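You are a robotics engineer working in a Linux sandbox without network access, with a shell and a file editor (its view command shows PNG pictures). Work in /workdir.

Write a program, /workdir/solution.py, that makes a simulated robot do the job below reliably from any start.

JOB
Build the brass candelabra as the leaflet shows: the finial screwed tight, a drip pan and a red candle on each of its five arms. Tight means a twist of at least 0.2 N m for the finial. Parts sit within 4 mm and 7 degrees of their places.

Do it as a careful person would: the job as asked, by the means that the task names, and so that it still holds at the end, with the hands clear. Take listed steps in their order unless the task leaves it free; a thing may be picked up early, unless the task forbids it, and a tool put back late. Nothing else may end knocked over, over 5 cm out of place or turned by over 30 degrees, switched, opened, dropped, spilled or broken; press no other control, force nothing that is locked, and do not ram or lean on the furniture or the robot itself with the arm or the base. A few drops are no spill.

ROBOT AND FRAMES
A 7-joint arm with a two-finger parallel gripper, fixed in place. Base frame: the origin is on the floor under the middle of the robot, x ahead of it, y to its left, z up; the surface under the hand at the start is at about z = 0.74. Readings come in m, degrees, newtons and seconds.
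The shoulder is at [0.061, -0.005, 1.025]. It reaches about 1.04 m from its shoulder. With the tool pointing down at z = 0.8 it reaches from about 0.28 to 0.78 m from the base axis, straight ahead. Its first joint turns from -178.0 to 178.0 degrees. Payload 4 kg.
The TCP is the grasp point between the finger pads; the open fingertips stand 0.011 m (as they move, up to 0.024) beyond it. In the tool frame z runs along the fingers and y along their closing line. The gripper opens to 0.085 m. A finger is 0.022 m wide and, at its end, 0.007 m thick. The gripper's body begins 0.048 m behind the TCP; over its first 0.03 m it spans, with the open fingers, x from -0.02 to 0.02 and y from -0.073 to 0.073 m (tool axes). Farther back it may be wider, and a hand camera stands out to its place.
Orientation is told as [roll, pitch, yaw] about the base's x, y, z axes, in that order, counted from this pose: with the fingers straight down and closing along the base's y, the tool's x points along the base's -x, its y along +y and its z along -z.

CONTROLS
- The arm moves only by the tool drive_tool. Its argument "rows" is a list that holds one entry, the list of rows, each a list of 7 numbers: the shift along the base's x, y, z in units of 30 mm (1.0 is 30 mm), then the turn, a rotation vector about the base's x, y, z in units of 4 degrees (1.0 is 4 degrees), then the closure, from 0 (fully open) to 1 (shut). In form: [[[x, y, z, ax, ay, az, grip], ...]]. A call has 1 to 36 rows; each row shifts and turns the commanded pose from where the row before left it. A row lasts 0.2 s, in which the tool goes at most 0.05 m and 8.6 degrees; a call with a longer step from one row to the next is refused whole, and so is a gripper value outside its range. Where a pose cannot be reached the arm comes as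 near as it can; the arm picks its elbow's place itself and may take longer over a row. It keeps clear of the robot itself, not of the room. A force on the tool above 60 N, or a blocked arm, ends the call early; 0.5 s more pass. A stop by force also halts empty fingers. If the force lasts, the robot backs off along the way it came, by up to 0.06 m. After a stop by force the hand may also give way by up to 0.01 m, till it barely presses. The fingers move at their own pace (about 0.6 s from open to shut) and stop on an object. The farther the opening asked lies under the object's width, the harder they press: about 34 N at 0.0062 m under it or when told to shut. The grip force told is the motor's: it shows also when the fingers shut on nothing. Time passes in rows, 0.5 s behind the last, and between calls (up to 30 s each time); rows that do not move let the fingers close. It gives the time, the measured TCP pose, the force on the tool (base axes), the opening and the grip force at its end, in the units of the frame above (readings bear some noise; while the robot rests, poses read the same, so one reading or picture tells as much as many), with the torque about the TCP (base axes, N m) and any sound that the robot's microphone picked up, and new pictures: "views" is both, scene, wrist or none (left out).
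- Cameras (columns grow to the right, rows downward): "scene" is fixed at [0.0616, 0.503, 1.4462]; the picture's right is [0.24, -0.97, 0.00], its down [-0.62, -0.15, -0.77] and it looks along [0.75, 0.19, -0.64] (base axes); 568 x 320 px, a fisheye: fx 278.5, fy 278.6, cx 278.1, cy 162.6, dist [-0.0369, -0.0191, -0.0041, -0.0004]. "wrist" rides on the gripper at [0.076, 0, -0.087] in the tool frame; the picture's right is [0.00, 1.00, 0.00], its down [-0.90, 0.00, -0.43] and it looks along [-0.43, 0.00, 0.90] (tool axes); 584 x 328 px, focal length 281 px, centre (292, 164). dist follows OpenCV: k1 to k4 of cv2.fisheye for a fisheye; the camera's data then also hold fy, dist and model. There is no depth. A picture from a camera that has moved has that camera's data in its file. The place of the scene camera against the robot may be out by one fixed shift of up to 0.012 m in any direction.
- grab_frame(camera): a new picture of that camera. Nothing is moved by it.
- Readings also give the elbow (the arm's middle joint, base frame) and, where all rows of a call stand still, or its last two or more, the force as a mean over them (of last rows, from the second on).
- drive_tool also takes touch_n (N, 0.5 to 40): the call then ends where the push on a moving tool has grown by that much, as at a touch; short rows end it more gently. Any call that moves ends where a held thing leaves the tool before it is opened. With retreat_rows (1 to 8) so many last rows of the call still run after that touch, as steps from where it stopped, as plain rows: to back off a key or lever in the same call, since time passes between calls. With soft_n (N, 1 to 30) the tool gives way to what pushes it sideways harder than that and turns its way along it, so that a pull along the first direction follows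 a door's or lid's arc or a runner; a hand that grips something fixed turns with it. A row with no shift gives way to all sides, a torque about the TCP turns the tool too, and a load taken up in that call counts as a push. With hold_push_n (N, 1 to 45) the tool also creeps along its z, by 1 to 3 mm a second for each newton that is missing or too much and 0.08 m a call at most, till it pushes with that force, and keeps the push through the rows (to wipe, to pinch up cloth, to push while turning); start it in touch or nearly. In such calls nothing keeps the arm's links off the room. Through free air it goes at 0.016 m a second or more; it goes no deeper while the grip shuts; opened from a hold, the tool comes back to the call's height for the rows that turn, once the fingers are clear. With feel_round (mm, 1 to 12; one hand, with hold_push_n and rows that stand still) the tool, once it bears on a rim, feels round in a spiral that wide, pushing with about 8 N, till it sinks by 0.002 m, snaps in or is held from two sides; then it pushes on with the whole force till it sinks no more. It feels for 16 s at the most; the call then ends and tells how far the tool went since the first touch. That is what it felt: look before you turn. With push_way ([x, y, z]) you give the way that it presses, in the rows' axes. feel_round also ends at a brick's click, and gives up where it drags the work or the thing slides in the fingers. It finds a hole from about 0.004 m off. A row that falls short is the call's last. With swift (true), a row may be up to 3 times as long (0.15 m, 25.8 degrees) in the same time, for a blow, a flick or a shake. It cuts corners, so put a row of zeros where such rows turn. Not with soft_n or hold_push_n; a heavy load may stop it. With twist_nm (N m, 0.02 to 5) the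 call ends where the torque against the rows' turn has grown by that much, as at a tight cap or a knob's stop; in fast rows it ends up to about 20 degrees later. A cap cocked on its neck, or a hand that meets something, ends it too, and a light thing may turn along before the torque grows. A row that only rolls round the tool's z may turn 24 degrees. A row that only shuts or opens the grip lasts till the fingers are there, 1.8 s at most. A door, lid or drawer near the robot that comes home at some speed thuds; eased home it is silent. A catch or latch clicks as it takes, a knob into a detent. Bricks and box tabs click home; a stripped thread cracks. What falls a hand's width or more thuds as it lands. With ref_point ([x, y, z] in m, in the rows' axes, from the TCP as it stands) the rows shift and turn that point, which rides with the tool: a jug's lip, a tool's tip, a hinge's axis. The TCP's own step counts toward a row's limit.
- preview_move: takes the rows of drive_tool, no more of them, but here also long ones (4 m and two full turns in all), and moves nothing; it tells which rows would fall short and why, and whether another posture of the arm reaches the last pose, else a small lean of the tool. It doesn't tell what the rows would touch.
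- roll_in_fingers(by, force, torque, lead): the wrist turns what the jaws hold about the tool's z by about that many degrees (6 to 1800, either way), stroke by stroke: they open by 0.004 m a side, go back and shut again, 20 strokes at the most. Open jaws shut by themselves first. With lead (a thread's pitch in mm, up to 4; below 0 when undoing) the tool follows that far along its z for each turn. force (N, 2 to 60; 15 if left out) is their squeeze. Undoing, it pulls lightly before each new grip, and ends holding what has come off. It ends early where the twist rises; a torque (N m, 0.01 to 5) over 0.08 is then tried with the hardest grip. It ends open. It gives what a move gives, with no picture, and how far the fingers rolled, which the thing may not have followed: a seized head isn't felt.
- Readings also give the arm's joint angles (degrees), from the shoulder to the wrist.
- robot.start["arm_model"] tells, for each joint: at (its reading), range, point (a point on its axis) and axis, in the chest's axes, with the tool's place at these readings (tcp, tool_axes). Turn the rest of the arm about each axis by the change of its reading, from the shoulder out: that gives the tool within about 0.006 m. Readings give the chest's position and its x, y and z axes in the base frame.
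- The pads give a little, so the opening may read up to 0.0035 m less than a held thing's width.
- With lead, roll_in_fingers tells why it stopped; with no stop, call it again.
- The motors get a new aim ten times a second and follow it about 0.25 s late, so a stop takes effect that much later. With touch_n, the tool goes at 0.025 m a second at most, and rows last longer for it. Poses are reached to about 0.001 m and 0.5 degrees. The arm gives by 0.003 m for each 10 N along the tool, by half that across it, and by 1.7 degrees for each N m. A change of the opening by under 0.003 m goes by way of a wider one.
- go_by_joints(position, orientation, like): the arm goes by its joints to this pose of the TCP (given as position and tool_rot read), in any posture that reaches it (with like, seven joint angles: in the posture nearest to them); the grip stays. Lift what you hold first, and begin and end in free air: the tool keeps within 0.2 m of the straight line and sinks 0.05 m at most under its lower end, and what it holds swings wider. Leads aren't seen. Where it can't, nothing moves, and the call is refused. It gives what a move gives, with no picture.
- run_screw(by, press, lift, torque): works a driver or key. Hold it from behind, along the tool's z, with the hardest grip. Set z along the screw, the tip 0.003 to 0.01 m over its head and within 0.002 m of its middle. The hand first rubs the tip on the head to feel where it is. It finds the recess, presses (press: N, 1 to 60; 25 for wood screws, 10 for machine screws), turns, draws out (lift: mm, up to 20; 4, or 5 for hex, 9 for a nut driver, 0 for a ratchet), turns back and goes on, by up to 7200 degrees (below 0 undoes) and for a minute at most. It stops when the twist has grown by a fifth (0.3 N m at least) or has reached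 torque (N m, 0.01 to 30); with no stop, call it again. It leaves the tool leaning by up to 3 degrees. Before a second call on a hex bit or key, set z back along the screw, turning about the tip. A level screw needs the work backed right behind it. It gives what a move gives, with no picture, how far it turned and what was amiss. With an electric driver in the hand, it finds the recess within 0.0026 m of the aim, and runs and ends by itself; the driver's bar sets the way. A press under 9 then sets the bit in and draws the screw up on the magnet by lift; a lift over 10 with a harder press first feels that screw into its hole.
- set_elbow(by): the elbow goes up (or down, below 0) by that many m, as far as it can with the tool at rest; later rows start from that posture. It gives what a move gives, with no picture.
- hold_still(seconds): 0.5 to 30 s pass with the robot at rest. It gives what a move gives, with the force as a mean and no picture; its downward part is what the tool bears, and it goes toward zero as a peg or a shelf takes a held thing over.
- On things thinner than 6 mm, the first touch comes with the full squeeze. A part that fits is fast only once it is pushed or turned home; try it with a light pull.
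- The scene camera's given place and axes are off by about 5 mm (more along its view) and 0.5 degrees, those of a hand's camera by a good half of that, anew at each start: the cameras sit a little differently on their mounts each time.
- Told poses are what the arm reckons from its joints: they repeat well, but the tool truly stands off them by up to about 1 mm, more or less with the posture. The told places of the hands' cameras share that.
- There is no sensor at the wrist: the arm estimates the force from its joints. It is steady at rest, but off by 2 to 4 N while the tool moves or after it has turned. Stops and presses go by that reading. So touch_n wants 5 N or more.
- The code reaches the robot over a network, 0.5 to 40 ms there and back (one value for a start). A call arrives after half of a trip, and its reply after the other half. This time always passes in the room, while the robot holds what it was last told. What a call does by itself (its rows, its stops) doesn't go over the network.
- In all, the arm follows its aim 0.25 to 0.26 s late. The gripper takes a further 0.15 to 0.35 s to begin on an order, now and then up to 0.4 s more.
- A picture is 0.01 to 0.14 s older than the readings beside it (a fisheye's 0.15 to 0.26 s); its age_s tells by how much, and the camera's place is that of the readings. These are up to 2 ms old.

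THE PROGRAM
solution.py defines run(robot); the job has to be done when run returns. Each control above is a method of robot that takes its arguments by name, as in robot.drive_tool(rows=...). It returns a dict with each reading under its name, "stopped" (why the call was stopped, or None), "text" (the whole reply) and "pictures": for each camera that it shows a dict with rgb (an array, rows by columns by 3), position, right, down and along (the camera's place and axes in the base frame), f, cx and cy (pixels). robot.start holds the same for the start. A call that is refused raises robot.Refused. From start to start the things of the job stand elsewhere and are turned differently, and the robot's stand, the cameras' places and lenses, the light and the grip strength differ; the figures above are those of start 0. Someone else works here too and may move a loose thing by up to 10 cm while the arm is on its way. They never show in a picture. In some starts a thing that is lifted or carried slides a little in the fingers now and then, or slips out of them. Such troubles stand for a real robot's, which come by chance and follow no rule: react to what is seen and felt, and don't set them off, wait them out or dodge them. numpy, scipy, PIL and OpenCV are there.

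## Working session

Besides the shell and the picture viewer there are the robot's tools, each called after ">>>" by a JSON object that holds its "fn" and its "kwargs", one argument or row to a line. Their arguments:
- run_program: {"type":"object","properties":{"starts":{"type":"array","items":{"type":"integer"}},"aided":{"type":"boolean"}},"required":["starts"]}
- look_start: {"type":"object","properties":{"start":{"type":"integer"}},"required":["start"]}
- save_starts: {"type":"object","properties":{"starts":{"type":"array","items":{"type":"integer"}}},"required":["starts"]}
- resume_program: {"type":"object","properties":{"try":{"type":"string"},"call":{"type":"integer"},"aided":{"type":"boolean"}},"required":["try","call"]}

Start 0 reads:
time_s: 0.0
position: [0.4475, 0.2473, 0.9838]
tool_rot: [0.0, 0.0, 0.0]
force: [0.0, 0.0, 0.0]
ft_torque: [0.0, 0.0, 0.0]
grip_width: 0.0851
grip_force: 0.0
joint angles: [14.6, 26.1, -26.8, 87.7, 12.3, 69.2, 136.6]
elbow: [0.238, 0.04, 1.4042]
chest position: [-0.0, -0.0, 1.025]
chest axes: [[1.0, 0.0, 0.0], [0.0, 1.0, 0.0], [0.0, 0.0, 1.0]]
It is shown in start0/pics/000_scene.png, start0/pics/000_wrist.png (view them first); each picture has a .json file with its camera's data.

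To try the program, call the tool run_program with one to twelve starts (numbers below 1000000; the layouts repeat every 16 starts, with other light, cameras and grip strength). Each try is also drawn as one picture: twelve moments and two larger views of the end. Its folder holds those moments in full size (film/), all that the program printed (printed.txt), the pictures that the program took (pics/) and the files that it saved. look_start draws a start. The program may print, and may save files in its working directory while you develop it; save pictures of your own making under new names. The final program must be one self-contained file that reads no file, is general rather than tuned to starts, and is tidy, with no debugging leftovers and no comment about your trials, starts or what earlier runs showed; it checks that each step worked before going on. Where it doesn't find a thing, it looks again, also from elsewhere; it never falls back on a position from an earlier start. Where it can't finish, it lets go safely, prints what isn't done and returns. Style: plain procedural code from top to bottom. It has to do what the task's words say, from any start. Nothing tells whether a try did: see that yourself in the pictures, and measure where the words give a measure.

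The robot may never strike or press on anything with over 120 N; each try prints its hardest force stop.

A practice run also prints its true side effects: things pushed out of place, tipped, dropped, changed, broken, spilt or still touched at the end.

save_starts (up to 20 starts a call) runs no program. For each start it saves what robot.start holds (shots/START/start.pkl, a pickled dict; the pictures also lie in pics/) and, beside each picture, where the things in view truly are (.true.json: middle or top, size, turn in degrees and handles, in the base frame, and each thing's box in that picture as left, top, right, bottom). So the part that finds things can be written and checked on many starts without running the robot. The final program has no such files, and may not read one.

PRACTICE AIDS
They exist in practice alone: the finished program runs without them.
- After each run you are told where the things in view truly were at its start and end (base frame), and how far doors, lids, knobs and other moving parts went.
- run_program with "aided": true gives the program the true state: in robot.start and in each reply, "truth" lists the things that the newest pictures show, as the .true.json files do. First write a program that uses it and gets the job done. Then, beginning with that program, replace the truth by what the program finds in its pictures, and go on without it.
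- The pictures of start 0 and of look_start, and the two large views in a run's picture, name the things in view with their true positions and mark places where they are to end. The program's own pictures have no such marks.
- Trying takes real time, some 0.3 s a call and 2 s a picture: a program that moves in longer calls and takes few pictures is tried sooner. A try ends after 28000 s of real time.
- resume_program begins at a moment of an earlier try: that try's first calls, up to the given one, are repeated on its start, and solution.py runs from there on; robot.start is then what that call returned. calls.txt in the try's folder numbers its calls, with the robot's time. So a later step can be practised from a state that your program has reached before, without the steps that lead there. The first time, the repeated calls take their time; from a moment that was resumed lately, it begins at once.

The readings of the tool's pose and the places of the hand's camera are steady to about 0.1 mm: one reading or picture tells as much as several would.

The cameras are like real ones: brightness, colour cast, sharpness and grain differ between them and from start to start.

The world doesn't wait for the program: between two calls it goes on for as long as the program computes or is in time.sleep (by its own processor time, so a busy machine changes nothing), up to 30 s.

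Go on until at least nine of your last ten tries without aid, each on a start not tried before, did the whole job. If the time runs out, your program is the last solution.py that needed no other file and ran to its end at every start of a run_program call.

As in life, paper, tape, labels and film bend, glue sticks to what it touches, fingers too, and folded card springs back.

```bash
cd /workdir; ls -laR . | head -50; cat start0/pics/*.json; nproc; python3 -c "import cv2, scipy, numpy; print(cv2.__version__, scipy.__version__, numpy.__version__)"
```

```text
.:
total 16
drwxr-xr-x  4 agent agent 4096 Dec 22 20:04 .
drwxr-xr-x 22 root  root  4096 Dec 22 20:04 ..
drwxr-xr-x  2 agent agent 4096 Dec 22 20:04 pics
drwxr-xr-x  3 agent agent 4096 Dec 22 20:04 start0

./pics:
total 8
drwxr-xr-x 2 agent agent 4096 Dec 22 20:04 .
drwxr-xr-x 4 agent agent 4096 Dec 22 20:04 ..

./start0:
total 12
drwxr-xr-x 3 agent agent 4096 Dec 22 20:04 .
drwxr-xr-x 4 agent agent 4096 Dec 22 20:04 ..
drwxr-xr-x 2 agent agent 4096 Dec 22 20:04 pics

./start0/pics:
total 556
drwxr-xr-x 2 agent agent   4096 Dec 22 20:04 .
drwxr-xr-x 3 agent agent   4096 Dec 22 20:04 ..
-rw-r--r-- 1 agent agent    274 Jan  1  1970 000_scene.json
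-rw-r--r-- 1 agent agent 229571 Jan  1  1970 000_scene.png
-rw-r--r-- 1 agent agent    193 Jan  1  1970 000_wrist.json
-rw-r--r-- 1 agent agent 318585 Jan  1  1970 000_wrist.png
{"position": [0.0616, 0.503, 1.4462], "right": [0.2429, -0.9701, 0.0], "down": [-0.6164, -0.1543, -0.7722], "along": [0.749, 0.1875, -0.6354], "f": 278.5, "cx": 278.1, "cy": 162.6, "fy": 278.6, "dist": [-0.0369, -0.0191, -0.0041, -0.0004], "model": "fisheye", "age_s": 0.25}{"position": [0.37, 0.2475, 1.0705], "right": [0.0006, 1.0, -0.0002], "down": [0.903, -0.0004, 0.4295], "along": [0.4295, -0.0004, -0.903], "f": 281.4, "cx": 292.0, "cy": 164.0, "age_s": 0.035}2
4.12.0 1.16.1 2.3.5
```

View /workdir/start0/pics/000_scene.png

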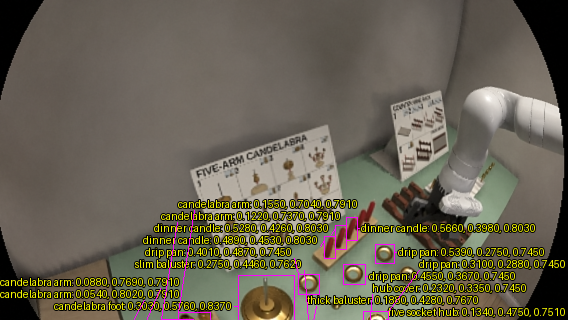

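View /workdir/start0/pics/000_wrist.png

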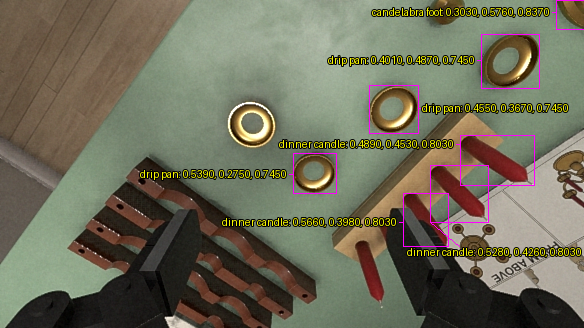

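>>> {"fn": "save_starts", "kwargs": {
  "starts": [0,1,2,3,4,5,6,7,8,9,10,11,12,13,14,15]
}}

```text
shots/0: start.pkl, pics/000_scene.true.json, pics/000_wrist.true.json
shots/1: start.pkl, pics/000_scene.true.json, pics/000_wrist.true.json
shots/2: start.pkl, pics/000_scene.true.json, pics/000_wrist.true.json
shots/3: start.pkl, pics/000_scene.true.json, pics/000_wrist.true.json
shots/4: start.pkl, pics/000_scene.true.json, pics/000_wrist.true.json
shots/5: start.pkl, pics/000_scene.true.json, pics/000_wrist.true.json
shots/6: start.pkl, pics/000_scene.true.json, pics/000_wrist.true.json
shots/7: start.pkl, pics/000_scene.true.json, pics/000_wrist.true.json
shots/8: start.pkl, pics/000_scene.true.json, pics/000_wrist.true.json
shots/9: start.pkl, pics/000_scene.true.json, pics/000_wrist.true.json
shots/10: start.pkl, pics/000_scene.true.json, pics/000_wrist.true.json
shots/11: start.pkl, pics/000_scene.true.json, pics/000_wrist.true.json
shots/12: start.pkl, pics/000_scene.true.json, pics/000_wrist.true.json
shots/13: start.pkl, pics/000_scene.true.json, pics/000_wrist.true.json
shots/14: start.pkl, pics/000_scene.true.json, pics/000_wrist.true.json
shots/15: start.pkl, pics/000_scene.true.json, pics/000_wrist.true.json
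```

>>> {"fn": "look_start", "kwargs": {
  "start": 1
}}

```text
time_s: 0.0
position: [0.4475, 0.308, 1.0418]
tool_rot: [0.0, 0.0, 0.0]
force: [0.0, 0.0, 0.0]
ft_torque: [0.0, 0.0, 0.0]
grip_width: 0.0852
grip_force: 0.1
joint angles: [35.3, 26.3, -4.9, 73.2, 2.2, 80.6, 139.9]
elbow: [0.2149, 0.103, 1.402]
chest position: [0.0, 0.0002, 1.0248]
chest axes: [[1.0, 0.0, 0.0], [0.0, 1.0, 0.0], [0.0, 0.0, 1.0]]
pictures: runs/002_start1/pics/000_scene.png, runs/002_start1/pics/000_wrist.png
```

```bash
cd /workdir; ls -R shots/0 runs; cat shots/0/pics/000_scene.true.json; echo; cat shots/0/pics/000_wrist.true.json; python3 -c "
import pickle
d=pickle.load(open('shots/0/start.pkl','rb'))
for k,v in d.items():
    if k!='pictures': print(k, v)
for k,v in d['pictures'].items(): print(k, {a:(b if a!='rgb' else b.shape) for a,b in v.items()})
"
```

```text
runs:
002_start1

runs/002_start1:
pics

runs/002_start1/pics:
000_scene.json
000_scene.png
000_wrist.json
000_wrist.png

shots/0:
pics
start.pkl

shots/0/pics:
000_scene.json
000_scene.png
000_scene.true.json
000_wrist.json
000_wrist.png
000_wrist.true.json
{"time_s": 0.0, "things": [{"name": "candelabra foot", "centre": [0.303, 0.576, 0.837], "size": [0.136, 0.136, 0.194], "yaw": -55.0, "tilt": 0, "foot_top_z": [0.74, 0.934], "box": [238, 275, 294, 332]}, {"name": "thick baluster", "centre": [0.188, 0.428, 0.767], "size": [0.042, 0.042, 0.055], "yaw": -45.0, "tilt": 0, "foot_top_z": [0.74, 0.795], "box": [307, 350, 326, 367]}, {"name": "five socket hub", "centre": [0.134, 0.475, 0.751], "size": [0.062, 0.062, 0.022], "yaw": -66.0, "tilt": 0, "foot_top_z": [0.74, 0.762], "box": [277, 363, 306, 387]}, {"name": "hub cover", "centre": [0.232, 0.335, 0.745], "size": [0.052, 0.052, 0.011], "yaw": -24.0, "tilt": 0, "foot_top_z":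 [0.74, 0.751], "box": [343, 338, 368, 359]}, {"name": "slim baluster", "centre": [0.275, 0.446, 0.762], "size": [0.028, 0.028, 0.045], "yaw": -39.0, "tilt": 0, "foot_top_z": [0.74, 0.785], "box": [308, 320, 322, 334]}, {"name": "candelabra arm", "centre": [0.054, 0.802, 0.791], "size": [0.127, 0.036, 0.077], "yaw": 46.0, "tilt": 4, "foot_top_z": [0.748, 0.833], "box": [128, 329, 161, 379]}, {"name": "drip pan", "centre": [0.401, 0.487, 0.745], "size": [0.056, 0.053, 0.011], "yaw": -68.0, "tilt": 0, "foot_top_z": [0.74, 0.751], "box": [298, 274, 319, 294]}, {"name": "dinner candle", "centre": [0.489, 0.453, 0.803], "size": [0.019, 0.019, 0.11], "yaw": -36.0, "tilt": 0, "foot_top_z": [0.748, 0.858], "box": [324, 236, 335, 258]}, {"name": "candelabra arm", "centre": [0.088, 0.769, 0.791], "size": [0.127, 0.036, 0.077], "yaw": 46.0, "tilt": 4, "foot_top_z": [0.748, 0.833], "box": [144, 325, 176, 374]}, {"name": "drip pan", "centre": [0.455, 0.367, 0.745], "size": [0.056, 0.053, 0.011], "yaw": -60.0, "tilt": 0, "foot_top_z": [0.74, 0.751], "box": [343, 264, 365, 284]}, {"name": "dinner candle", "centre": [0.528, 0.426, 0.803], "size": [0.019, 0.019, 0.11], "yaw": -36.0, "tilt": 0, "foot_top_z": [0.748, 0.858], "box": [335, 225, 346, 249]}, {"name": "candelabra arm", "centre": [0.122, 0.737, 0.791], "size": [0.127, 0.036, 0.077], "yaw": 46.0, "tilt": 4, "foot_top_z": [0.749, 0.833], "box": [161, 319, 193, 368]}, {"name": "drip pan", "centre": [0.539, 0.275, 0.745], "size": [0.056, 0.053, 0.011], "yaw": -63.0, "tilt": 0, "foot_top_z": [0.74, 0.751], "box": [375, 244, 394, 263]}, {"name": "dinner candle", "centre": [0.566, 0.398, 0.803], "size": [0.019, 0.019, 0.11], "yaw": -36.0, "tilt": 0, "foot_top_z": [0.748, 0.858], "box": [346, 217, 357, 240]}, {"name": "candelabra arm",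 "centre": [0.155, 0.704, 0.791], "size": [0.127, 0.036, 0.077], "yaw": 46.0, "tilt": 4, "foot_top_z": [0.749, 0.833], "box": [178, 312, 210, 361]}, {"name": "drip pan", "centre": [0.31, 0.288, 0.745], "size": [0.056, 0.053, 0.011], "yaw": -46.0, "tilt": 0, "foot_top_z": [0.74, 0.751], "box": [363, 311, 388, 334]}]}
{"time_s": 0.0, "things": [{"name": "candelabra foot", "centre": [0.303, 0.576, 0.837], "size": [0.136, 0.136, 0.194], "yaw": -55.0, "tilt": 0, "foot_top_z": [0.74, 0.934], "box": [556, 0, 584, 29]}, {"name": "thick baluster", "centre": [0.188, 0.428, 0.767], "size": [0.042, 0.042, 0.055], "yaw": -45.0, "tilt": 0, "foot_top_z": [0.74, 0.795]}, {"name": "five socket hub", "centre": [0.134, 0.475, 0.751], "size": [0.062, 0.062, 0.022], "yaw": -66.0, "tilt": 0, "foot_top_z": [0.74, 0.762]}, {"name": "hub cover", "centre": [0.232, 0.335, 0.745], "size": [0.052, 0.052, 0.011], "yaw": -24.0, "tilt": 0, "foot_top_z": [0.74, 0.751]}, {"name": "slim baluster", "centre": [0.275, 0.446, 0.762], "size": [0.028, 0.028, 0.045], "yaw": -39.0, "tilt": 0, "foot_top_z": [0.74, 0.785]}, {"name": "candelabra arm", "centre": [0.054, 0.802, 0.791], "size": [0.127, 0.036, 0.077], "yaw": 46.0, "tilt": 4, "foot_top_z": [0.748, 0.833]}, {"name": "drip pan", "centre": [0.401, 0.487, 0.745], "size": [0.056, 0.053, 0.011], "yaw": -68.0, "tilt": 0, "foot_top_z": [0.74, 0.751], "box": [481, 34, 539, 88]}, {"name": "dinner candle", "centre": [0.489, 0.453, 0.803], "size": [0.019, 0.019, 0.11], "yaw": -36.0, "tilt": 0, "foot_top_z": [0.748, 0.858], "box": [460, 135, 534, 185]}, {"name": "candelabra arm", "centre": [0.088, 0.769, 0.791], "size": [0.127, 0.036, 0.077], "yaw": 46.0, "tilt": 4, "foot_top_z": [0.748, 0.833]}, {"name": "drip pan", "centre": [0.455, 0.367, 0.745], "size": [0.056, 0.053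, 0.011], "yaw": -60.0, "tilt": 0, "foot_top_z": [0.74, 0.751], "box": [369, 85, 418, 133]}, {"name": "dinner candle", "centre": [0.528, 0.426, 0.803], "size": [0.019, 0.019, 0.11], "yaw": -36.0, "tilt": 0, "foot_top_z": [0.748, 0.858], "box": [430, 165, 488, 222]}, {"name": "candelabra arm", "centre": [0.122, 0.737, 0.791], "size": [0.127, 0.036, 0.077], "yaw": 46.0, "tilt": 4, "foot_top_z": [0.749, 0.833]}, {"name": "drip pan", "centre": [0.539, 0.275, 0.745], "size": [0.056, 0.053, 0.011], "yaw": -63.0, "tilt": 0, "foot_top_z": [0.74, 0.751], "box": [293, 153, 336, 193]}, {"name": "dinner candle", "centre": [0.566, 0.398, 0.803], "size": [0.019, 0.019, 0.11], "yaw": -36.0, "tilt": 0, "foot_top_z": [0.748, 0.858], "box": [403, 193, 448, 246]}, {"name": "candelabra arm", "centre": [0.155, 0.704, 0.791], "size": [0.127, 0.036, 0.077], "yaw": 46.0, "tilt": 4, "foot_top_z": [0.749, 0.833]}, {"name": "drip pan", "centre": [0.31, 0.288, 0.745], "size": [0.056, 0.053, 0.011], "yaw": -46.0, "tilt": 0, "foot_top_z": [0.74, 0.751]}]}stopped None
text time_s: 0.0
position: [0.4475, 0.2473, 0.9838]
tool_rot: [0.0, 0.0, 0.0]
force: [0.0, 0.0, 0.0]
ft_torque: [0.0, 0.0, 0.0]
grip_width: 0.0851
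grip_force: 0.0
joint angles: [14.6, 26.1, -26.8, 87.7, 12.3, 69.2, 136.6]
elbow: [0.238, 0.04, 1.4042]
chest position: [-0.0, -0.0, 1.025]
chest axes: [[1.0, 0.0, 0.0], [0.0, 1.0, 0.0], [0.0, 0.0, 1.0]]
time_s 0.0
position [0.4475, 0.2473, 0.9838]
tool_rot [0.0, 0.0, 0.0]
force [0.0, 0.0, 0.0]
ft_torque [0.0, 0.0, 0.0]
grip_width 0.0851
grip_force 0.0
joint angles [14.6, 26.1, -26.8, 87.7, 12.3, 69.2, 136.6]
elbow [0.238, 0.04, 1.4042]
chest position [-0.0, -0.0, 1.025]
chest axes [[1.0, 0.0, 0.0], [0.0, 1.0, 0.0], [0.0, 0.0, 1.0]]
arm_model {'at': [14.59, 26.11, -26.83, 87.65, 12.27, 69.15, 136.57], 'range': [[-175.0, 175.0], [-126.0, 126.0], [-175.0, 175.0], [2.0, 145.0], [-175.0, 175.0], [-117.0, 117.0], [-175.0, 175.0]], 'point': [[0.06, 0.0, -0.1284], [0.0614, -0.0052, 0.0], [0.1526, 0.0119, 0.1889], [0.2382, 0.0401, 0.3791], [0.3758, 0.1789, 0.3062], [0.4475, 0.2471, 0.2685], [0.4474, 0.2473, 0.1011]], 'axis': [[0.0, 0.0, 1.0], [-0.2518, 0.9678, 0.0], [-0.426, -0.1108, -0.8979], [-0.6169, 0.7615, 0.1987], [-0.6787, -0.6426, 0.3557], [-0.6875, 0.7261, 0.0], [-0.0002, -0.0001, 1.0]], 'slides': [False, False, False, False, False, False, False], 'tcp': [0.4475, 0.2473, -0.041], 'tool_axes': [[-1.0, -0.0001, -0.0002], [-0.0001, 1.0, 0.0001], [0.0002, 0.0001, -1.0]]}
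scene {'position': array([0.0616, 0.503 , 1.4462]), 'right': array([ 0.2429, -0.9701,  0.    ]), 'down': array([-0.6164, -0.1543, -0.7722]), 'along': array([ 0.749 ,  0.1875, -0.6354]), 'f': 278.5, 'cx': 278.1, 'cy': 162.6, 'fy': 278.6, 'dist': array([-0.0369, -0.0191, -0.0041, -0.0004]), 'model': 'fisheye', 'age_s': 0.25, 'rgb': (320, 568, 3)}
wrist {'position': array([0.37  , 0.2475, 1.0705]), 'right': array([ 6.e-04,  1.e+00, -2.e-04]), 'down': array([ 9.030e-01, -4.000e-04,  4.295e-01]), 'along': array([ 4.295e-01, -4.000e-04, -9.030e-01]), 'f': 281.4, 'cx': 292.0, 'cy': 164.0, 'age_s': 0.035, 'rgb': (328, 584, 3)}
```

View /workdir/runs/002_start1/pics/000_scene.png

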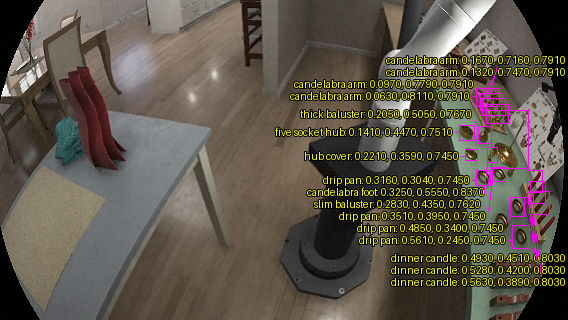

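View /workdir/runs/002_start1/pics/000_wrist.png

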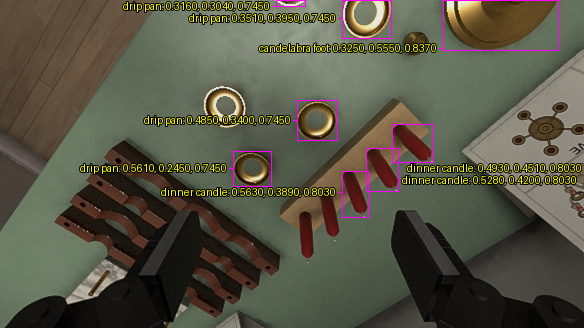

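```bash
cd /workdir; mkdir -p v; cat > mont.py <<'E'
import pickle, numpy as np, cv2, json
for cam in ['scene','wrist']:
  for g in range(2):
    ims=[]
    for s in range(8*g,8*g+8):
        d=pickle.load(open(f'shots/{s}/start.pkl','rb'))
        im=d['pictures'][cam]['rgb'][:,:,::-1].copy()
        c=np.zeros((340,600,3),np.uint8); h,w=im.shape[:2]; c[:min(h,340),:min(w,600)]=im[:340,:600]
        cv2.putText(c,str(s),(5,20),0,0.7,(0,255,255),2); ims.append(c)
    cv2.imwrite(f'v/m_{cam}{g}.png',np.vstack([np.hstack(ims[i:i+2]) for i in range(0,8,2)]))
for s in range(16):
    d=pickle.load(open(f'shots/{s}/start.pkl','rb'))
    w=d['pictures']['wrist']; sc=d['pictures']['scene']
    print(s,d['position'],d['tool_rot'],d['joint angles'],d['chest position'],d['arm_model']['point'][1],'wrist',w['rgb'].shape,w['f'],w['cx'],w['cy'],w.get('dist'),np.round(w['position']-d['position'],4),w['along'],'scene',sc['position'],sc['along'],sc['rgb'].shape,sc.get('model'))
E
python3 mont.py
python3 - <<'E'
import json
for s in range(16):
    t=json.load(open(f'/workdir/shots/{s}/pics/000_scene.true.json'))['things']
    print(s)
    for x in sorted(t,key=lambda x:x['name']): print('   ',x['name'],x['centre'],x['size'],x['yaw'],x['tilt'],x['foot_top_z'], {k:v for k,v in x.items() if k not in('name','centre','size','yaw','tilt','foot_top_z','box')}) if s<3 else None
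    if s>=3: print('  ',[(x['name'][-6:],x['centre'][:2],x['yaw']) for x in sorted(t,key=lambda x:x['name'])])
E
```

```text
0 [0.4475, 0.2473, 0.9838] [0.0, 0.0, 0.0] [14.6, 26.1, -26.8, 87.7, 12.3, 69.2, 136.6] [-0.0, -0.0, 1.025] [0.0614, -0.0052, 0.0] wrist (328, 584, 3) 281.4 292.0 164.0 None [-0.0775  0.0002  0.0867] [ 4.295e-01 -4.000e-04 -9.030e-01] scene [0.0616 0.503  1.4462] [ 0.749   0.1875 -0.6354] (320, 568, 3) fisheye
1 [0.4475, 0.308, 1.0418] [0.0, 0.0, 0.0] [35.3, 26.3, -4.9, 73.2, 2.2, 80.6, 139.9] [0.0, 0.0002, 1.0248] [0.0631, -0.0044, 0.0] wrist (328, 584, 3) 281.4 292.0 164.0 None [-0.0753  0.0009  0.0866] [ 0.4305 -0.0013 -0.9026] scene [ 0.3904 -0.4949  1.2849] [-0.6221  0.3318 -0.7092] (320, 568, 3) fisheye
2 [0.4364, 0.1445, 1.0381] [0.0, 0.0, 0.0] [-20.8, 24.2, -60.8, 90.6, 21.5, 78.0, 137.6] [-0.0001, 0.0001, 1.0248] [0.0581, -0.005, 0.0] wrist (328, 584, 3) 281.4 292.0 164.0 None [-0.0752  0.0003  0.0865] [ 4.297e-01 -7.000e-04 -9.030e-01] scene [ 0.2132 -0.4901  1.2862] [-0.4408  0.6392 -0.6302] (320, 568, 3) fisheye
3 [0.4643, 0.2818, 1.0099] [0.0, 0.0, 0.0] [25.7, 27.7, -14.6, 77.8, 6.9, 75.4, 139.6] [0.0001, -0.0, 1.0248] [0.0623, -0.0048, 0.0] wrist (328, 584, 3) 281.4 292.0 164.0 None [-0.0761  0.0009  0.087 ] [ 0.4304  0.0014 -0.9027] scene [0.2199 0.643  1.4421] [-0.0084 -0.4454 -0.8953] (320, 568, 3) fisheye
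4 [0.4167, 0.1941, 1.0914] [0.0, 0.0, 0.0] [4.8, 15.4, -31.8, 82.6, 8.1, 84.3, 143.6] [-0.0, -0.0, 1.0249] [0.0604, -0.0054, 0.0] wrist (328, 584, 3) 281.4 292.0 164.0 None [-0.0776  0.      0.0866] [ 4.308e-01 -8.000e-04 -9.024e-01] scene [0.2203 0.4989 1.2805] [ 0.0212 -0.0732 -0.9971] (320, 568, 3) fisheye
5 [0.1189, 0.4247, 1.0361] [0.0, 0.0, 0.0] [81.2, 17.3, -1.0, 87.6, 0.3, 75.1, 97.7] [0.0001, 0.0, 1.025] [0.0653, -0.0008, 0.0] wrist (328, 584, 3) 281.4 292.0 164.0 None [-0.0778 -0.0001  0.0867] [ 4.302e-01  2.000e-04 -9.028e-01] scene [0.2241 0.4951 1.2818] [ 0.2618 -0.3199 -0.9106] (320, 568, 3) fisheye
6 [-0.0389, 0.3742, 1.0656] [0.0, 0.0, 0.0] [83.2, 12.7, -27.0, 90.0, 5.8, 78.7, 69.3] [-0.0, -0.0001, 1.0247] [0.0653, -0.0006, 0.0] wrist (328, 584, 3) 281.4 292.0 164.0 None [-0.0755 -0.0001  0.0869] [ 4.299e-01 -3.000e-04 -9.029e-01] scene [0.3996 0.6517 1.4406] [-0.026   0.1065 -0.994 ] (320, 568, 3) fisheye
7 [0.4379, 0.1404, 1.0071] [0.0, 0.0, 0.0] [-11.3, 20.4, -43.1, 95.0, 14.6, 70.4, 145.1] [0.0, -0.0001, 1.025] [0.0589, -0.0053, 0.0] wrist (328, 584, 3) 281.4 292.0 164.0 None [-0.0755 -0.0001  0.0867] [ 0.431   0.0011 -0.9024] scene [ 0.3987 -0.4845  1.2964] [-0.0845  0.996   0.0288] (320, 568, 3) fisheye
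8 [0.4884, 0.2387, 1.0686] [0.0, 0.0, 0.1] [12.7, 27.5, -28.1, 69.5, 12.6, 85.9, 141.1] [0.0, -0.0001, 1.0248] [0.0612, -0.0052, 0.0] wrist (328, 584, 3) 281.4 292.0 164.0 None [-0.0764 -0.0004  0.0862] [ 4.319e-01  3.000e-04 -9.019e-01] scene [ 0.4081 -0.6408  1.4465] [ 0.5223  0.5943 -0.6115] (320, 568, 3) fisheye
9 [0.4689, 0.2071, 1.0192] [0.0, -0.1, -0.1] [3.3, 26.0, -36.2, 83.4, 15.5, 75.6, 139.4] [0.0, 0.0, 1.0249] [0.0603, -0.0054, 0.0] wrist (328, 584, 3) 281.4 292.0 164.0 None [-0.0763  0.0013  0.0865] [ 4.328e-01  2.000e-04 -9.015e-01] scene [0.3999 0.502  1.2806] [-0.0109  0.13   -0.9915] (320, 568, 3) fisheye
10 [0.2787, 0.366, 1.0675] [0.0, 0.0, 0.0] [55.1, 16.2, -5.2, 83.4, 1.5, 80.4, 119.6] [0.0001, 0.0001, 1.0248] [0.0644, -0.0031, 0.0] wrist (328, 584, 3) 281.4 292.0 164.0 None [-0.0752  0.0006  0.0865] [ 4.304e-01 -7.000e-04 -9.026e-01] scene [0.3922 0.6414 1.4456] [-0.5014 -0.5489 -0.6688] (320, 568, 3) fisheye
11 [0.2893, 0.3256, 1.0901] [0.0, 0.0, 0.1] [50.9, 12.0, -4.7, 84.9, 1.0, 83.2, 124.4] [0.0001, -0.0002, 1.0247] [0.0642, -0.0034, 0.0] wrist (328, 584, 3) 281.4 292.0 164.0 None [-0.075  -0.0008  0.0866] [ 4.299e-01  1.000e-04 -9.029e-01] scene [ 0.4029 -0.643   1.4424] [ 0.186   0.4528 -0.872 ] (320, 568, 3) fisheye
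12 [0.2466, 0.3848, 1.0678] [0.0, 0.0, 0.0] [63.9, 16.2, 0.0, 83.2, 0.0, 80.6, 116.0] [0.0, -0.0001, 1.0248] [0.0648, -0.0024, 0.0] wrist (328, 584, 3) 281.4 292.0 164.0 None [-0.0752 -0.0006  0.0864] [ 4.302e-01 -1.000e-04 -9.027e-01] scene [0.065  0.6503 1.2919] [ 0.9641  0.018  -0.265 ] (320, 568, 3) fisheye
13 [0.1846, 0.4208, 0.9839] [0.0, -0.1, 0.2] [70.6, 21.1, -4.0, 92.3, 1.7, 66.7, 105.2] [-0.0, 0.0, 1.0249] [0.0651, -0.0018, 0.0] wrist (328, 584, 3) 281.4 292.0 164.0 None [-0.0757 -0.0014  0.0865] [ 4.328e-01 -9.000e-04 -9.015e-01] scene [ 0.3934 -0.4934  1.4436] [-0.422   0.4284 -0.799 ] (320, 568, 3) fisheye
14 [0.5233, 0.1639, 1.0013] [0.0, 0.0, 0.1] [-5.0, 32.8, -41.9, 78.6, 21.8, 76.7, 142.8] [-0.0002, 0.0, 1.0247] [0.0595, -0.0054, 0.0] wrist (328, 584, 3) 281.4 292.0 164.0 None [-0.0774  0.      0.0865] [ 4.315e-01 -8.000e-04 -9.022e-01] scene [0.0547 0.6545 1.2819] [ 0.3043  0.2858 -0.9087] (320, 568, 3) fisheye
15 [0.4454, 0.3109, 0.9895] [0.0, 0.1, 0.0] [32.1, 28.5, -10.7, 80.0, 5.3, 72.1, 136.9] [0.0001, -0.0001, 1.0248] [0.0629, -0.0046, 0.0] wrist (328, 584, 3) 281.4 292.0 164.0 None [-0.0768 -0.0012  0.0868] [ 4.301e-01 -9.000e-04 -9.027e-01] scene [0.0597 0.6545 1.4448] [ 0.6272  0.2893 -0.7232] (320, 568, 3) fisheye
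0
    candelabra arm [0.054, 0.802, 0.791] [0.127, 0.036, 0.077] 46.0 4 [0.748, 0.833] {}
    candelabra arm [0.088, 0.769, 0.791] [0.127, 0.036, 0.077] 46.0 4 [0.748, 0.833] {}
    candelabra arm [0.122, 0.737, 0.791] [0.127, 0.036, 0.077] 46.0 4 [0.749, 0.833] {}
    candelabra arm [0.155, 0.704, 0.791] [0.127, 0.036, 0.077] 46.0 4 [0.749, 0.833] {}
    candelabra foot [0.303, 0.576, 0.837] [0.136, 0.136, 0.194] -55.0 0 [0.74, 0.934] {}
    dinner candle [0.489, 0.453, 0.803] [0.019, 0.019, 0.11] -36.0 0 [0.748, 0.858] {}
    dinner candle [0.528, 0.426, 0.803] [0.019, 0.019, 0.11] -36.0 0 [0.748, 0.858] {}
    dinner candle [0.566, 0.398, 0.803] [0.019, 0.019, 0.11] -36.0 0 [0.748, 0.858] {}
    drip pan [0.401, 0.487, 0.745] [0.056, 0.053, 0.011] -68.0 0 [0.74, 0.751] {}
    drip pan [0.455, 0.367, 0.745] [0.056, 0.053, 0.011] -60.0 0 [0.74, 0.751] {}
    drip pan [0.539, 0.275, 0.745] [0.056, 0.053, 0.011] -63.0 0 [0.74, 0.751] {}
    drip pan [0.31, 0.288, 0.745] [0.056, 0.053, 0.011] -46.0 0 [0.74, 0.751] {}
    five socket hub [0.134, 0.475, 0.751] [0.062, 0.062, 0.022] -66.0 0 [0.74, 0.762] {}
    hub cover [0.232, 0.335, 0.745] [0.052, 0.052, 0.011] -24.0 0 [0.74, 0.751] {}
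    slim baluster [0.275, 0.446, 0.762] [0.028, 0.028, 0.045] -39.0 0 [0.74, 0.785] {}
    thick baluster [0.188, 0.428, 0.767] [0.042, 0.042, 0.055] -45.0 0 [0.74, 0.795] {}
1
    candelabra arm [0.063, 0.811, 0.791] [0.127, 0.036, 0.077] 47.0 4 [0.748, 0.833] {}
    candelabra arm [0.097, 0.779, 0.791] [0.127, 0.036, 0.077] 47.0 4 [0.748, 0.833] {}
    candelabra arm [0.132, 0.747, 0.791] [0.127, 0.036, 0.077] 47.0 4 [0.749, 0.833] {}
    candelabra arm [0.167, 0.716, 0.791] [0.127, 0.036, 0.077] 47.0 4 [0.749, 0.833] {}
    candelabra foot [0.325, 0.555, 0.837] [0.136, 0.136, 0.194] -36.0 0 [0.74, 0.934] {}
    dinner candle [0.493, 0.451, 0.803] [0.019, 0.019, 0.11] -42.0 0 [0.748, 0.858] {}
    dinner candle [0.528, 0.42, 0.803] [0.019, 0.019, 0.11] -42.0 0 [0.748, 0.858] {}
    dinner candle [0.563, 0.389, 0.803] [0.019, 0.019, 0.11] -42.0 0 [0.748, 0.858] {}
    drip pan [0.351, 0.395, 0.745] [0.056, 0.053, 0.011] -30.0 0 [0.74, 0.751] {}
    drip pan [0.485, 0.34, 0.745] [0.056, 0.053, 0.011] -34.0 0 [0.74, 0.751] {}
    drip pan [0.561, 0.245, 0.745] [0.056, 0.053, 0.011] -51.0 0 [0.74, 0.751] {}
    drip pan [0.316, 0.304, 0.745] [0.056, 0.053, 0.011] -65.0 0 [0.74, 0.751] {}
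    five socket hub [0.141, 0.447, 0.751] [0.062, 0.062, 0.022] -17.0 0 [0.74, 0.762] {}
    hub cover [0.221, 0.359, 0.745] [0.052, 0.052, 0.011] -77.0 0 [0.74, 0.751] {}
    slim baluster [0.283, 0.435, 0.762] [0.028, 0.028, 0.045] -72.0 0 [0.74, 0.785] {}
    thick baluster [0.205, 0.505, 0.767] [0.042, 0.042, 0.055] -56.0 0 [0.74, 0.795] {}
2
    candelabra arm [0.048, 0.808, 0.791] [0.127, 0.036, 0.077] 45.0 4 [0.748, 0.833] {}
    candelabra arm [0.081, 0.775, 0.791] [0.127, 0.036, 0.077] 45.0 4 [0.748, 0.833] {}
    candelabra arm [0.114, 0.742, 0.791] [0.127, 0.036, 0.077] 45.0 4 [0.749, 0.833] {}
    candelabra arm [0.148, 0.708, 0.791] [0.127, 0.036, 0.077] 45.0 4 [0.749, 0.833] {}
    candelabra foot [0.343, 0.552, 0.837] [0.136, 0.136, 0.194] -40.0 0 [0.74, 0.934] {}
    dinner candle [0.487, 0.461, 0.803] [0.019, 0.019, 0.11] -45.0 0 [0.748, 0.858] {}
    dinner candle [0.52, 0.428, 0.803] [0.019, 0.019, 0.11] -45.0 0 [0.748, 0.858] {}
    dinner candle [0.554, 0.395, 0.803] [0.019, 0.019, 0.11] -45.0 0 [0.748, 0.858] {}
    drip pan [0.419, 0.383, 0.745] [0.056, 0.053, 0.011] -37.0 0 [0.74, 0.751] {}
    drip pan [0.497, 0.343, 0.745] [0.056, 0.053, 0.011] -53.0 0 [0.74, 0.751] {}
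    drip pan [0.563, 0.266, 0.745] [0.056, 0.053, 0.011] -21.0 0 [0.74, 0.751] {}
    drip pan [0.341, 0.234, 0.745] [0.056, 0.053, 0.011] -73.0 0 [0.74, 0.751] {}
    five socket hub [0.112, 0.46, 0.751] [0.062, 0.062, 0.022] -45.0 0 [0.74, 0.762] {}
    hub cover [0.252, 0.369, 0.745] [0.052, 0.052, 0.011] -30.0 0 [0.74, 0.751] {}
    slim baluster [0.247, 0.461, 0.762] [0.028, 0.028, 0.045] -75.0 0 [0.74, 0.785] {}
    thick baluster [0.189, 0.527, 0.767] [0.042, 0.042, 0.055] -12.0 0 [0.74, 0.795] {}
3
   [('ra arm', [0.043, 0.793], 44.0), ('ra arm', [0.076, 0.759], 44.0), ('ra arm', [0.109, 0.726], 44.0), ('ra arm', [0.142, 0.692], 44.0), ('a foot', [0.327, 0.544], -53.0), ('candle', [0.487, 0.46], -41.0), ('candle', [0.522, 0.429], -41.0), ('candle', [0.558, 0.399], -41.0), ('ip pan', [0.429, 0.376], -48.0), ('ip pan', [0.49, 0.31], -45.0), ('ip pan', [0.564, 0.24], -32.0), ('ip pan', [0.36, 0.279], -60.0), ('et hub', [0.127, 0.451], -84.0), (' cover', [0.227, 0.392], -63.0), ('luster', [0.35, 0.365], -27.0), ('luster', [0.193, 0.575], -47.0)]
4
   [('ra arm', [0.076, 0.812], 50.0), ('ra arm', [0.112, 0.782], 50.0), ('ra arm', [0.148, 0.751], 50.0), ('ra arm', [0.183, 0.721], 50.0), ('a foot', [0.321, 0.572], -57.0), ('candle', [0.497, 0.447], -48.0), ('candle', [0.528, 0.411], -48.0), ('candle', [0.559, 0.376], -48.0), ('ip pan', [0.371, 0.412], -47.0), ('ip pan', [0.481, 0.324], -23.0), ('ip pan', [0.555, 0.219], -38.0), ('ip pan', [0.352, 0.256], -66.0), ('et hub', [0.152, 0.459], -53.0), (' cover', [0.225, 0.347], -12.0), ('luster', [0.296, 0.372], -40.0), ('luster', [0.207, 0.508], -47.0)]
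5
   [('ra arm', [0.059, 0.815], 45.0), ('ra arm', [0.092, 0.782], 45.0), ('ra arm', [0.125, 0.748], 45.0), ('ra arm', [0.158, 0.715], 45.0), ('a foot', [0.323, 0.571], -44.0), ('candle', [0.521, 0.482], -45.0), ('candle', [0.554, 0.449], -45.0), ('candle', [0.587, 0.416], -45.0), ('ip pan', [0.391, 0.457], -66.0), ('ip pan', [0.441, 0.385], -62.0), ('ip pan', [0.539, 0.193], -12.0), ('ip pan', [0.331, 0.28], -83.0), ('et hub', [0.122, 0.452], -41.0), (' cover', [0.219, 0.42], -81.0), ('luster', [0.303, 0.443], -63.0), ('luster', [0.178, 0.535], -52.0)]
6
   [('ra arm', [0.093, 0.795], 52.0), ('ra arm', [0.13, 0.766], 52.0), ('ra arm', [0.167, 0.737], 52.0), ('ra arm', [0.204, 0.708], 52.0), ('a foot', [0.317, 0.559], -39.0), ('candle', [0.452, 0.508], -44.0), ('candle', [0.486, 0.475], -44.0), ('candle', [0.52, 0.442], -44.0), ('ip pan', [0.428, 0.414], -32.0), ('ip pan', [0.49, 0.31], -32.0), ('ip pan', [0.559, 0.242], -48.0), ('ip pan', [0.333, 0.234], -18.0), ('et hub', [0.101, 0.51], -40.0), (' cover', [0.288, 0.327], -40.0), ('luster', [0.279, 0.412], -47.0), ('luster', [0.164, 0.435], -18.0)]
7
   [('ra arm', [0.109, 0.815], 48.0), ('ra arm', [0.144, 0.783], 48.0), ('ra arm', [0.178, 0.752], 48.0), ('ra arm', [0.213, 0.72], 48.0), ('a foot', [0.304, 0.53], -45.0), ('candle', [0.508, 0.49], -44.0), ('candle', [0.542, 0.457], -44.0), ('candle', [0.576, 0.424], -44.0), ('ip pan', [0.379, 0.42], -70.0), ('ip pan', [0.476, 0.336], -22.0), ('ip pan', [0.573, 0.252], -9.0), ('ip pan', [0.321, 0.269], -15.0), ('et hub', [0.121, 0.491], -39.0), (' cover', [0.18, 0.394], -48.0), ('luster', [0.296, 0.345], -55.0), ('luster', [0.169, 0.568], -43.0)]
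8
   [('ra arm', [0.105, 0.798], 43.0), ('ra arm', [0.137, 0.764], 43.0), ('ra arm', [0.169, 0.729], 43.0), ('ra arm', [0.201, 0.695], 43.0), ('a foot', [0.326, 0.534], -43.0), ('candle', [0.534, 0.463], -51.0), ('candle', [0.564, 0.426], -51.0), ('candle', [0.593, 0.39], -51.0), ('ip pan', [0.366, 0.374], -53.0), ('ip pan', [0.472, 0.333], -53.0), ('ip pan', [0.601, 0.247], -69.0), ('ip pan', [0.333, 0.266], -47.0), ('et hub', [0.207, 0.48], -45.0), (' cover', [0.154, 0.405], -25.0), ('luster', [0.23, 0.377], -37.0), ('luster', [0.116, 0.539], -63.0)]
9
   [('ra arm', [0.109, 0.791], 43.0), ('ra arm', [0.141, 0.757], 43.0), ('ra arm', [0.173, 0.722], 43.0), ('ra arm', [0.205, 0.688], 43.0), ('a foot', [0.286, 0.506], -45.0), ('candle', [0.462, 0.512], -41.0), ('candle', [0.498, 0.481], -41.0), ('candle', [0.533, 0.45], -41.0), ('ip pan', [0.39, 0.414], -46.0), ('ip pan', [0.492, 0.32], -31.0), ('ip pan', [0.591, 0.251], -50.0), ('ip pan', [0.358, 0.266], -34.0), ('et hub', [0.155, 0.429], -36.0), (' cover', [0.218, 0.38], -51.0), ('luster', [0.293, 0.345], -62.0), ('luster', [0.115, 0.521], -18.0)]
10
   [('ra arm', [0.056, 0.804], 41.0), ('ra arm', [0.086, 0.768], 41.0), ('ra arm', [0.117, 0.732], 41.0), ('ra arm', [0.147, 0.696], 41.0), ('a foot', [0.337, 0.564], -41.0), ('candle', [0.513, 0.427], -50.0), ('candle', [0.543, 0.391], -50.0), ('candle', [0.574, 0.355], -50.0), ('ip pan', [0.386, 0.426], -26.0), ('ip pan', [0.453, 0.358], -43.0), ('ip pan', [0.566, 0.238], -43.0), ('ip pan', [0.353, 0.3], -16.0), ('et hub', [0.163, 0.444], -49.0), (' cover', [0.245, 0.335], -62.0), ('luster', [0.286, 0.425], -39.0), ('luster', [0.239, 0.482], -16.0)]
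11
   [('ra arm', [-0.001, 0.746], 48.0), ('ra arm', [0.034, 0.714], 48.0), ('ra arm', [0.068, 0.682], 48.0), ('ra arm', [0.103, 0.651], 48.0), ('a foot', [0.342, 0.562], -46.0), ('candle', [0.455, 0.504], -39.0), ('candle', [0.491, 0.474], -39.0), ('candle', [0.528, 0.445], -39.0), ('ip pan', [0.366, 0.378], -36.0), ('ip pan', [0.482, 0.327], -55.0), ('ip pan', [0.636, 0.309], -45.0), ('ip pan', [0.296, 0.304], -48.0), ('et hub', [0.187, 0.469], -51.0), (' cover', [0.244, 0.371], -33.0), ('luster', [0.259, 0.447], -35.0), ('luster', [0.212, 0.594], -56.0)]
12
   [('ra arm', [0.134, 0.749], 47.0), ('ra arm', [0.168, 0.717], 47.0), ('ra arm', [0.203, 0.685], 47.0), ('a foot', [0.33, 0.555], -37.0), ('candle', [0.533, 0.463], -48.0), ('candle', [0.565, 0.428], -48.0), ('candle', [0.597, 0.394], -48.0), ('candle', [0.628, 0.359], -48.0), ('ip pan', [0.45, 0.395], -35.0), ('ip pan', [0.494, 0.323], -51.0), ('ip pan', [0.595, 0.265], -42.0), ('ip pan', [0.386, 0.302], -24.0), ('et hub', [0.165, 0.435], -15.0), (' cover', [0.275, 0.333], -60.0), ('luster', [0.346, 0.369], -17.0), ('luster', [0.139, 0.552], -60.0)]
13
   [('ra arm', [0.087, 0.764], 46.0), ('ra arm', [0.12, 0.731], 46.0), ('ra arm', [0.154, 0.698], 46.0), ('a foot', [0.331, 0.543], -42.0), ('candle', [0.524, 0.477], -44.0), ('candle', [0.558, 0.444], -44.0), ('candle', [0.591, 0.412], -44.0), ('candle', [0.625, 0.379], -44.0), ('ip pan', [0.4, 0.407], -31.0), ('ip pan', [0.503, 0.368], -49.0), ('ip pan', [0.569, 0.251], -20.0), ('ip pan', [0.391, 0.276], -55.0), ('et hub', [0.168, 0.439], -40.0), (' cover', [0.249, 0.36], -44.0), ('luster', [0.291, 0.403], -20.0), ('luster', [0.129, 0.521], -37.0)]
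14
   [('ra arm', [-0.018, 0.739], 43.0), ('ra arm', [0.014, 0.705], 43.0), ('ra arm', [0.046, 0.671], 43.0), ('ra arm', [0.078, 0.637], 43.0), ('a foot', [0.297, 0.563], -46.0), ('candle', [0.5, 0.416], -37.0), ('candle', [0.538, 0.388], -37.0), ('candle', [0.575, 0.36], -37.0), ('ip pan', [0.373, 0.397], -51.0), ('ip pan', [0.479, 0.329], -47.0), ('ip pan', [0.533, 0.267], -34.0), ('ip pan', [0.31, 0.328], -46.0), ('et hub', [0.148, 0.448], -41.0), (' cover', [0.211, 0.373], -15.0), ('luster', [0.338, 0.454], -21.0), ('luster', [0.155, 0.545], -44.0)]
15
   [('ra arm', [0.1, 0.828], 42.0), ('ra arm', [0.132, 0.793], 42.0), ('ra arm', [0.163, 0.758], 42.0), ('ra arm', [0.194, 0.722], 42.0), ('a foot', [0.32, 0.576], -15.0), ('candle', [0.502, 0.476], -58.0), ('candle', [0.528, 0.437], -58.0), ('candle', [0.553, 0.397], -58.0), ('ip pan', [0.392, 0.406], -48.0), ('ip pan', [0.461, 0.338], -54.0), ('ip pan', [0.544, 0.202], -37.0), ('ip pan', [0.374, 0.293], -48.0), ('et hub', [0.201, 0.477], -66.0), (' cover', [0.277, 0.321], -56.0), ('luster', [0.241, 0.406], -23.0), ('luster', [0.123, 0.522], -47.0)]
```

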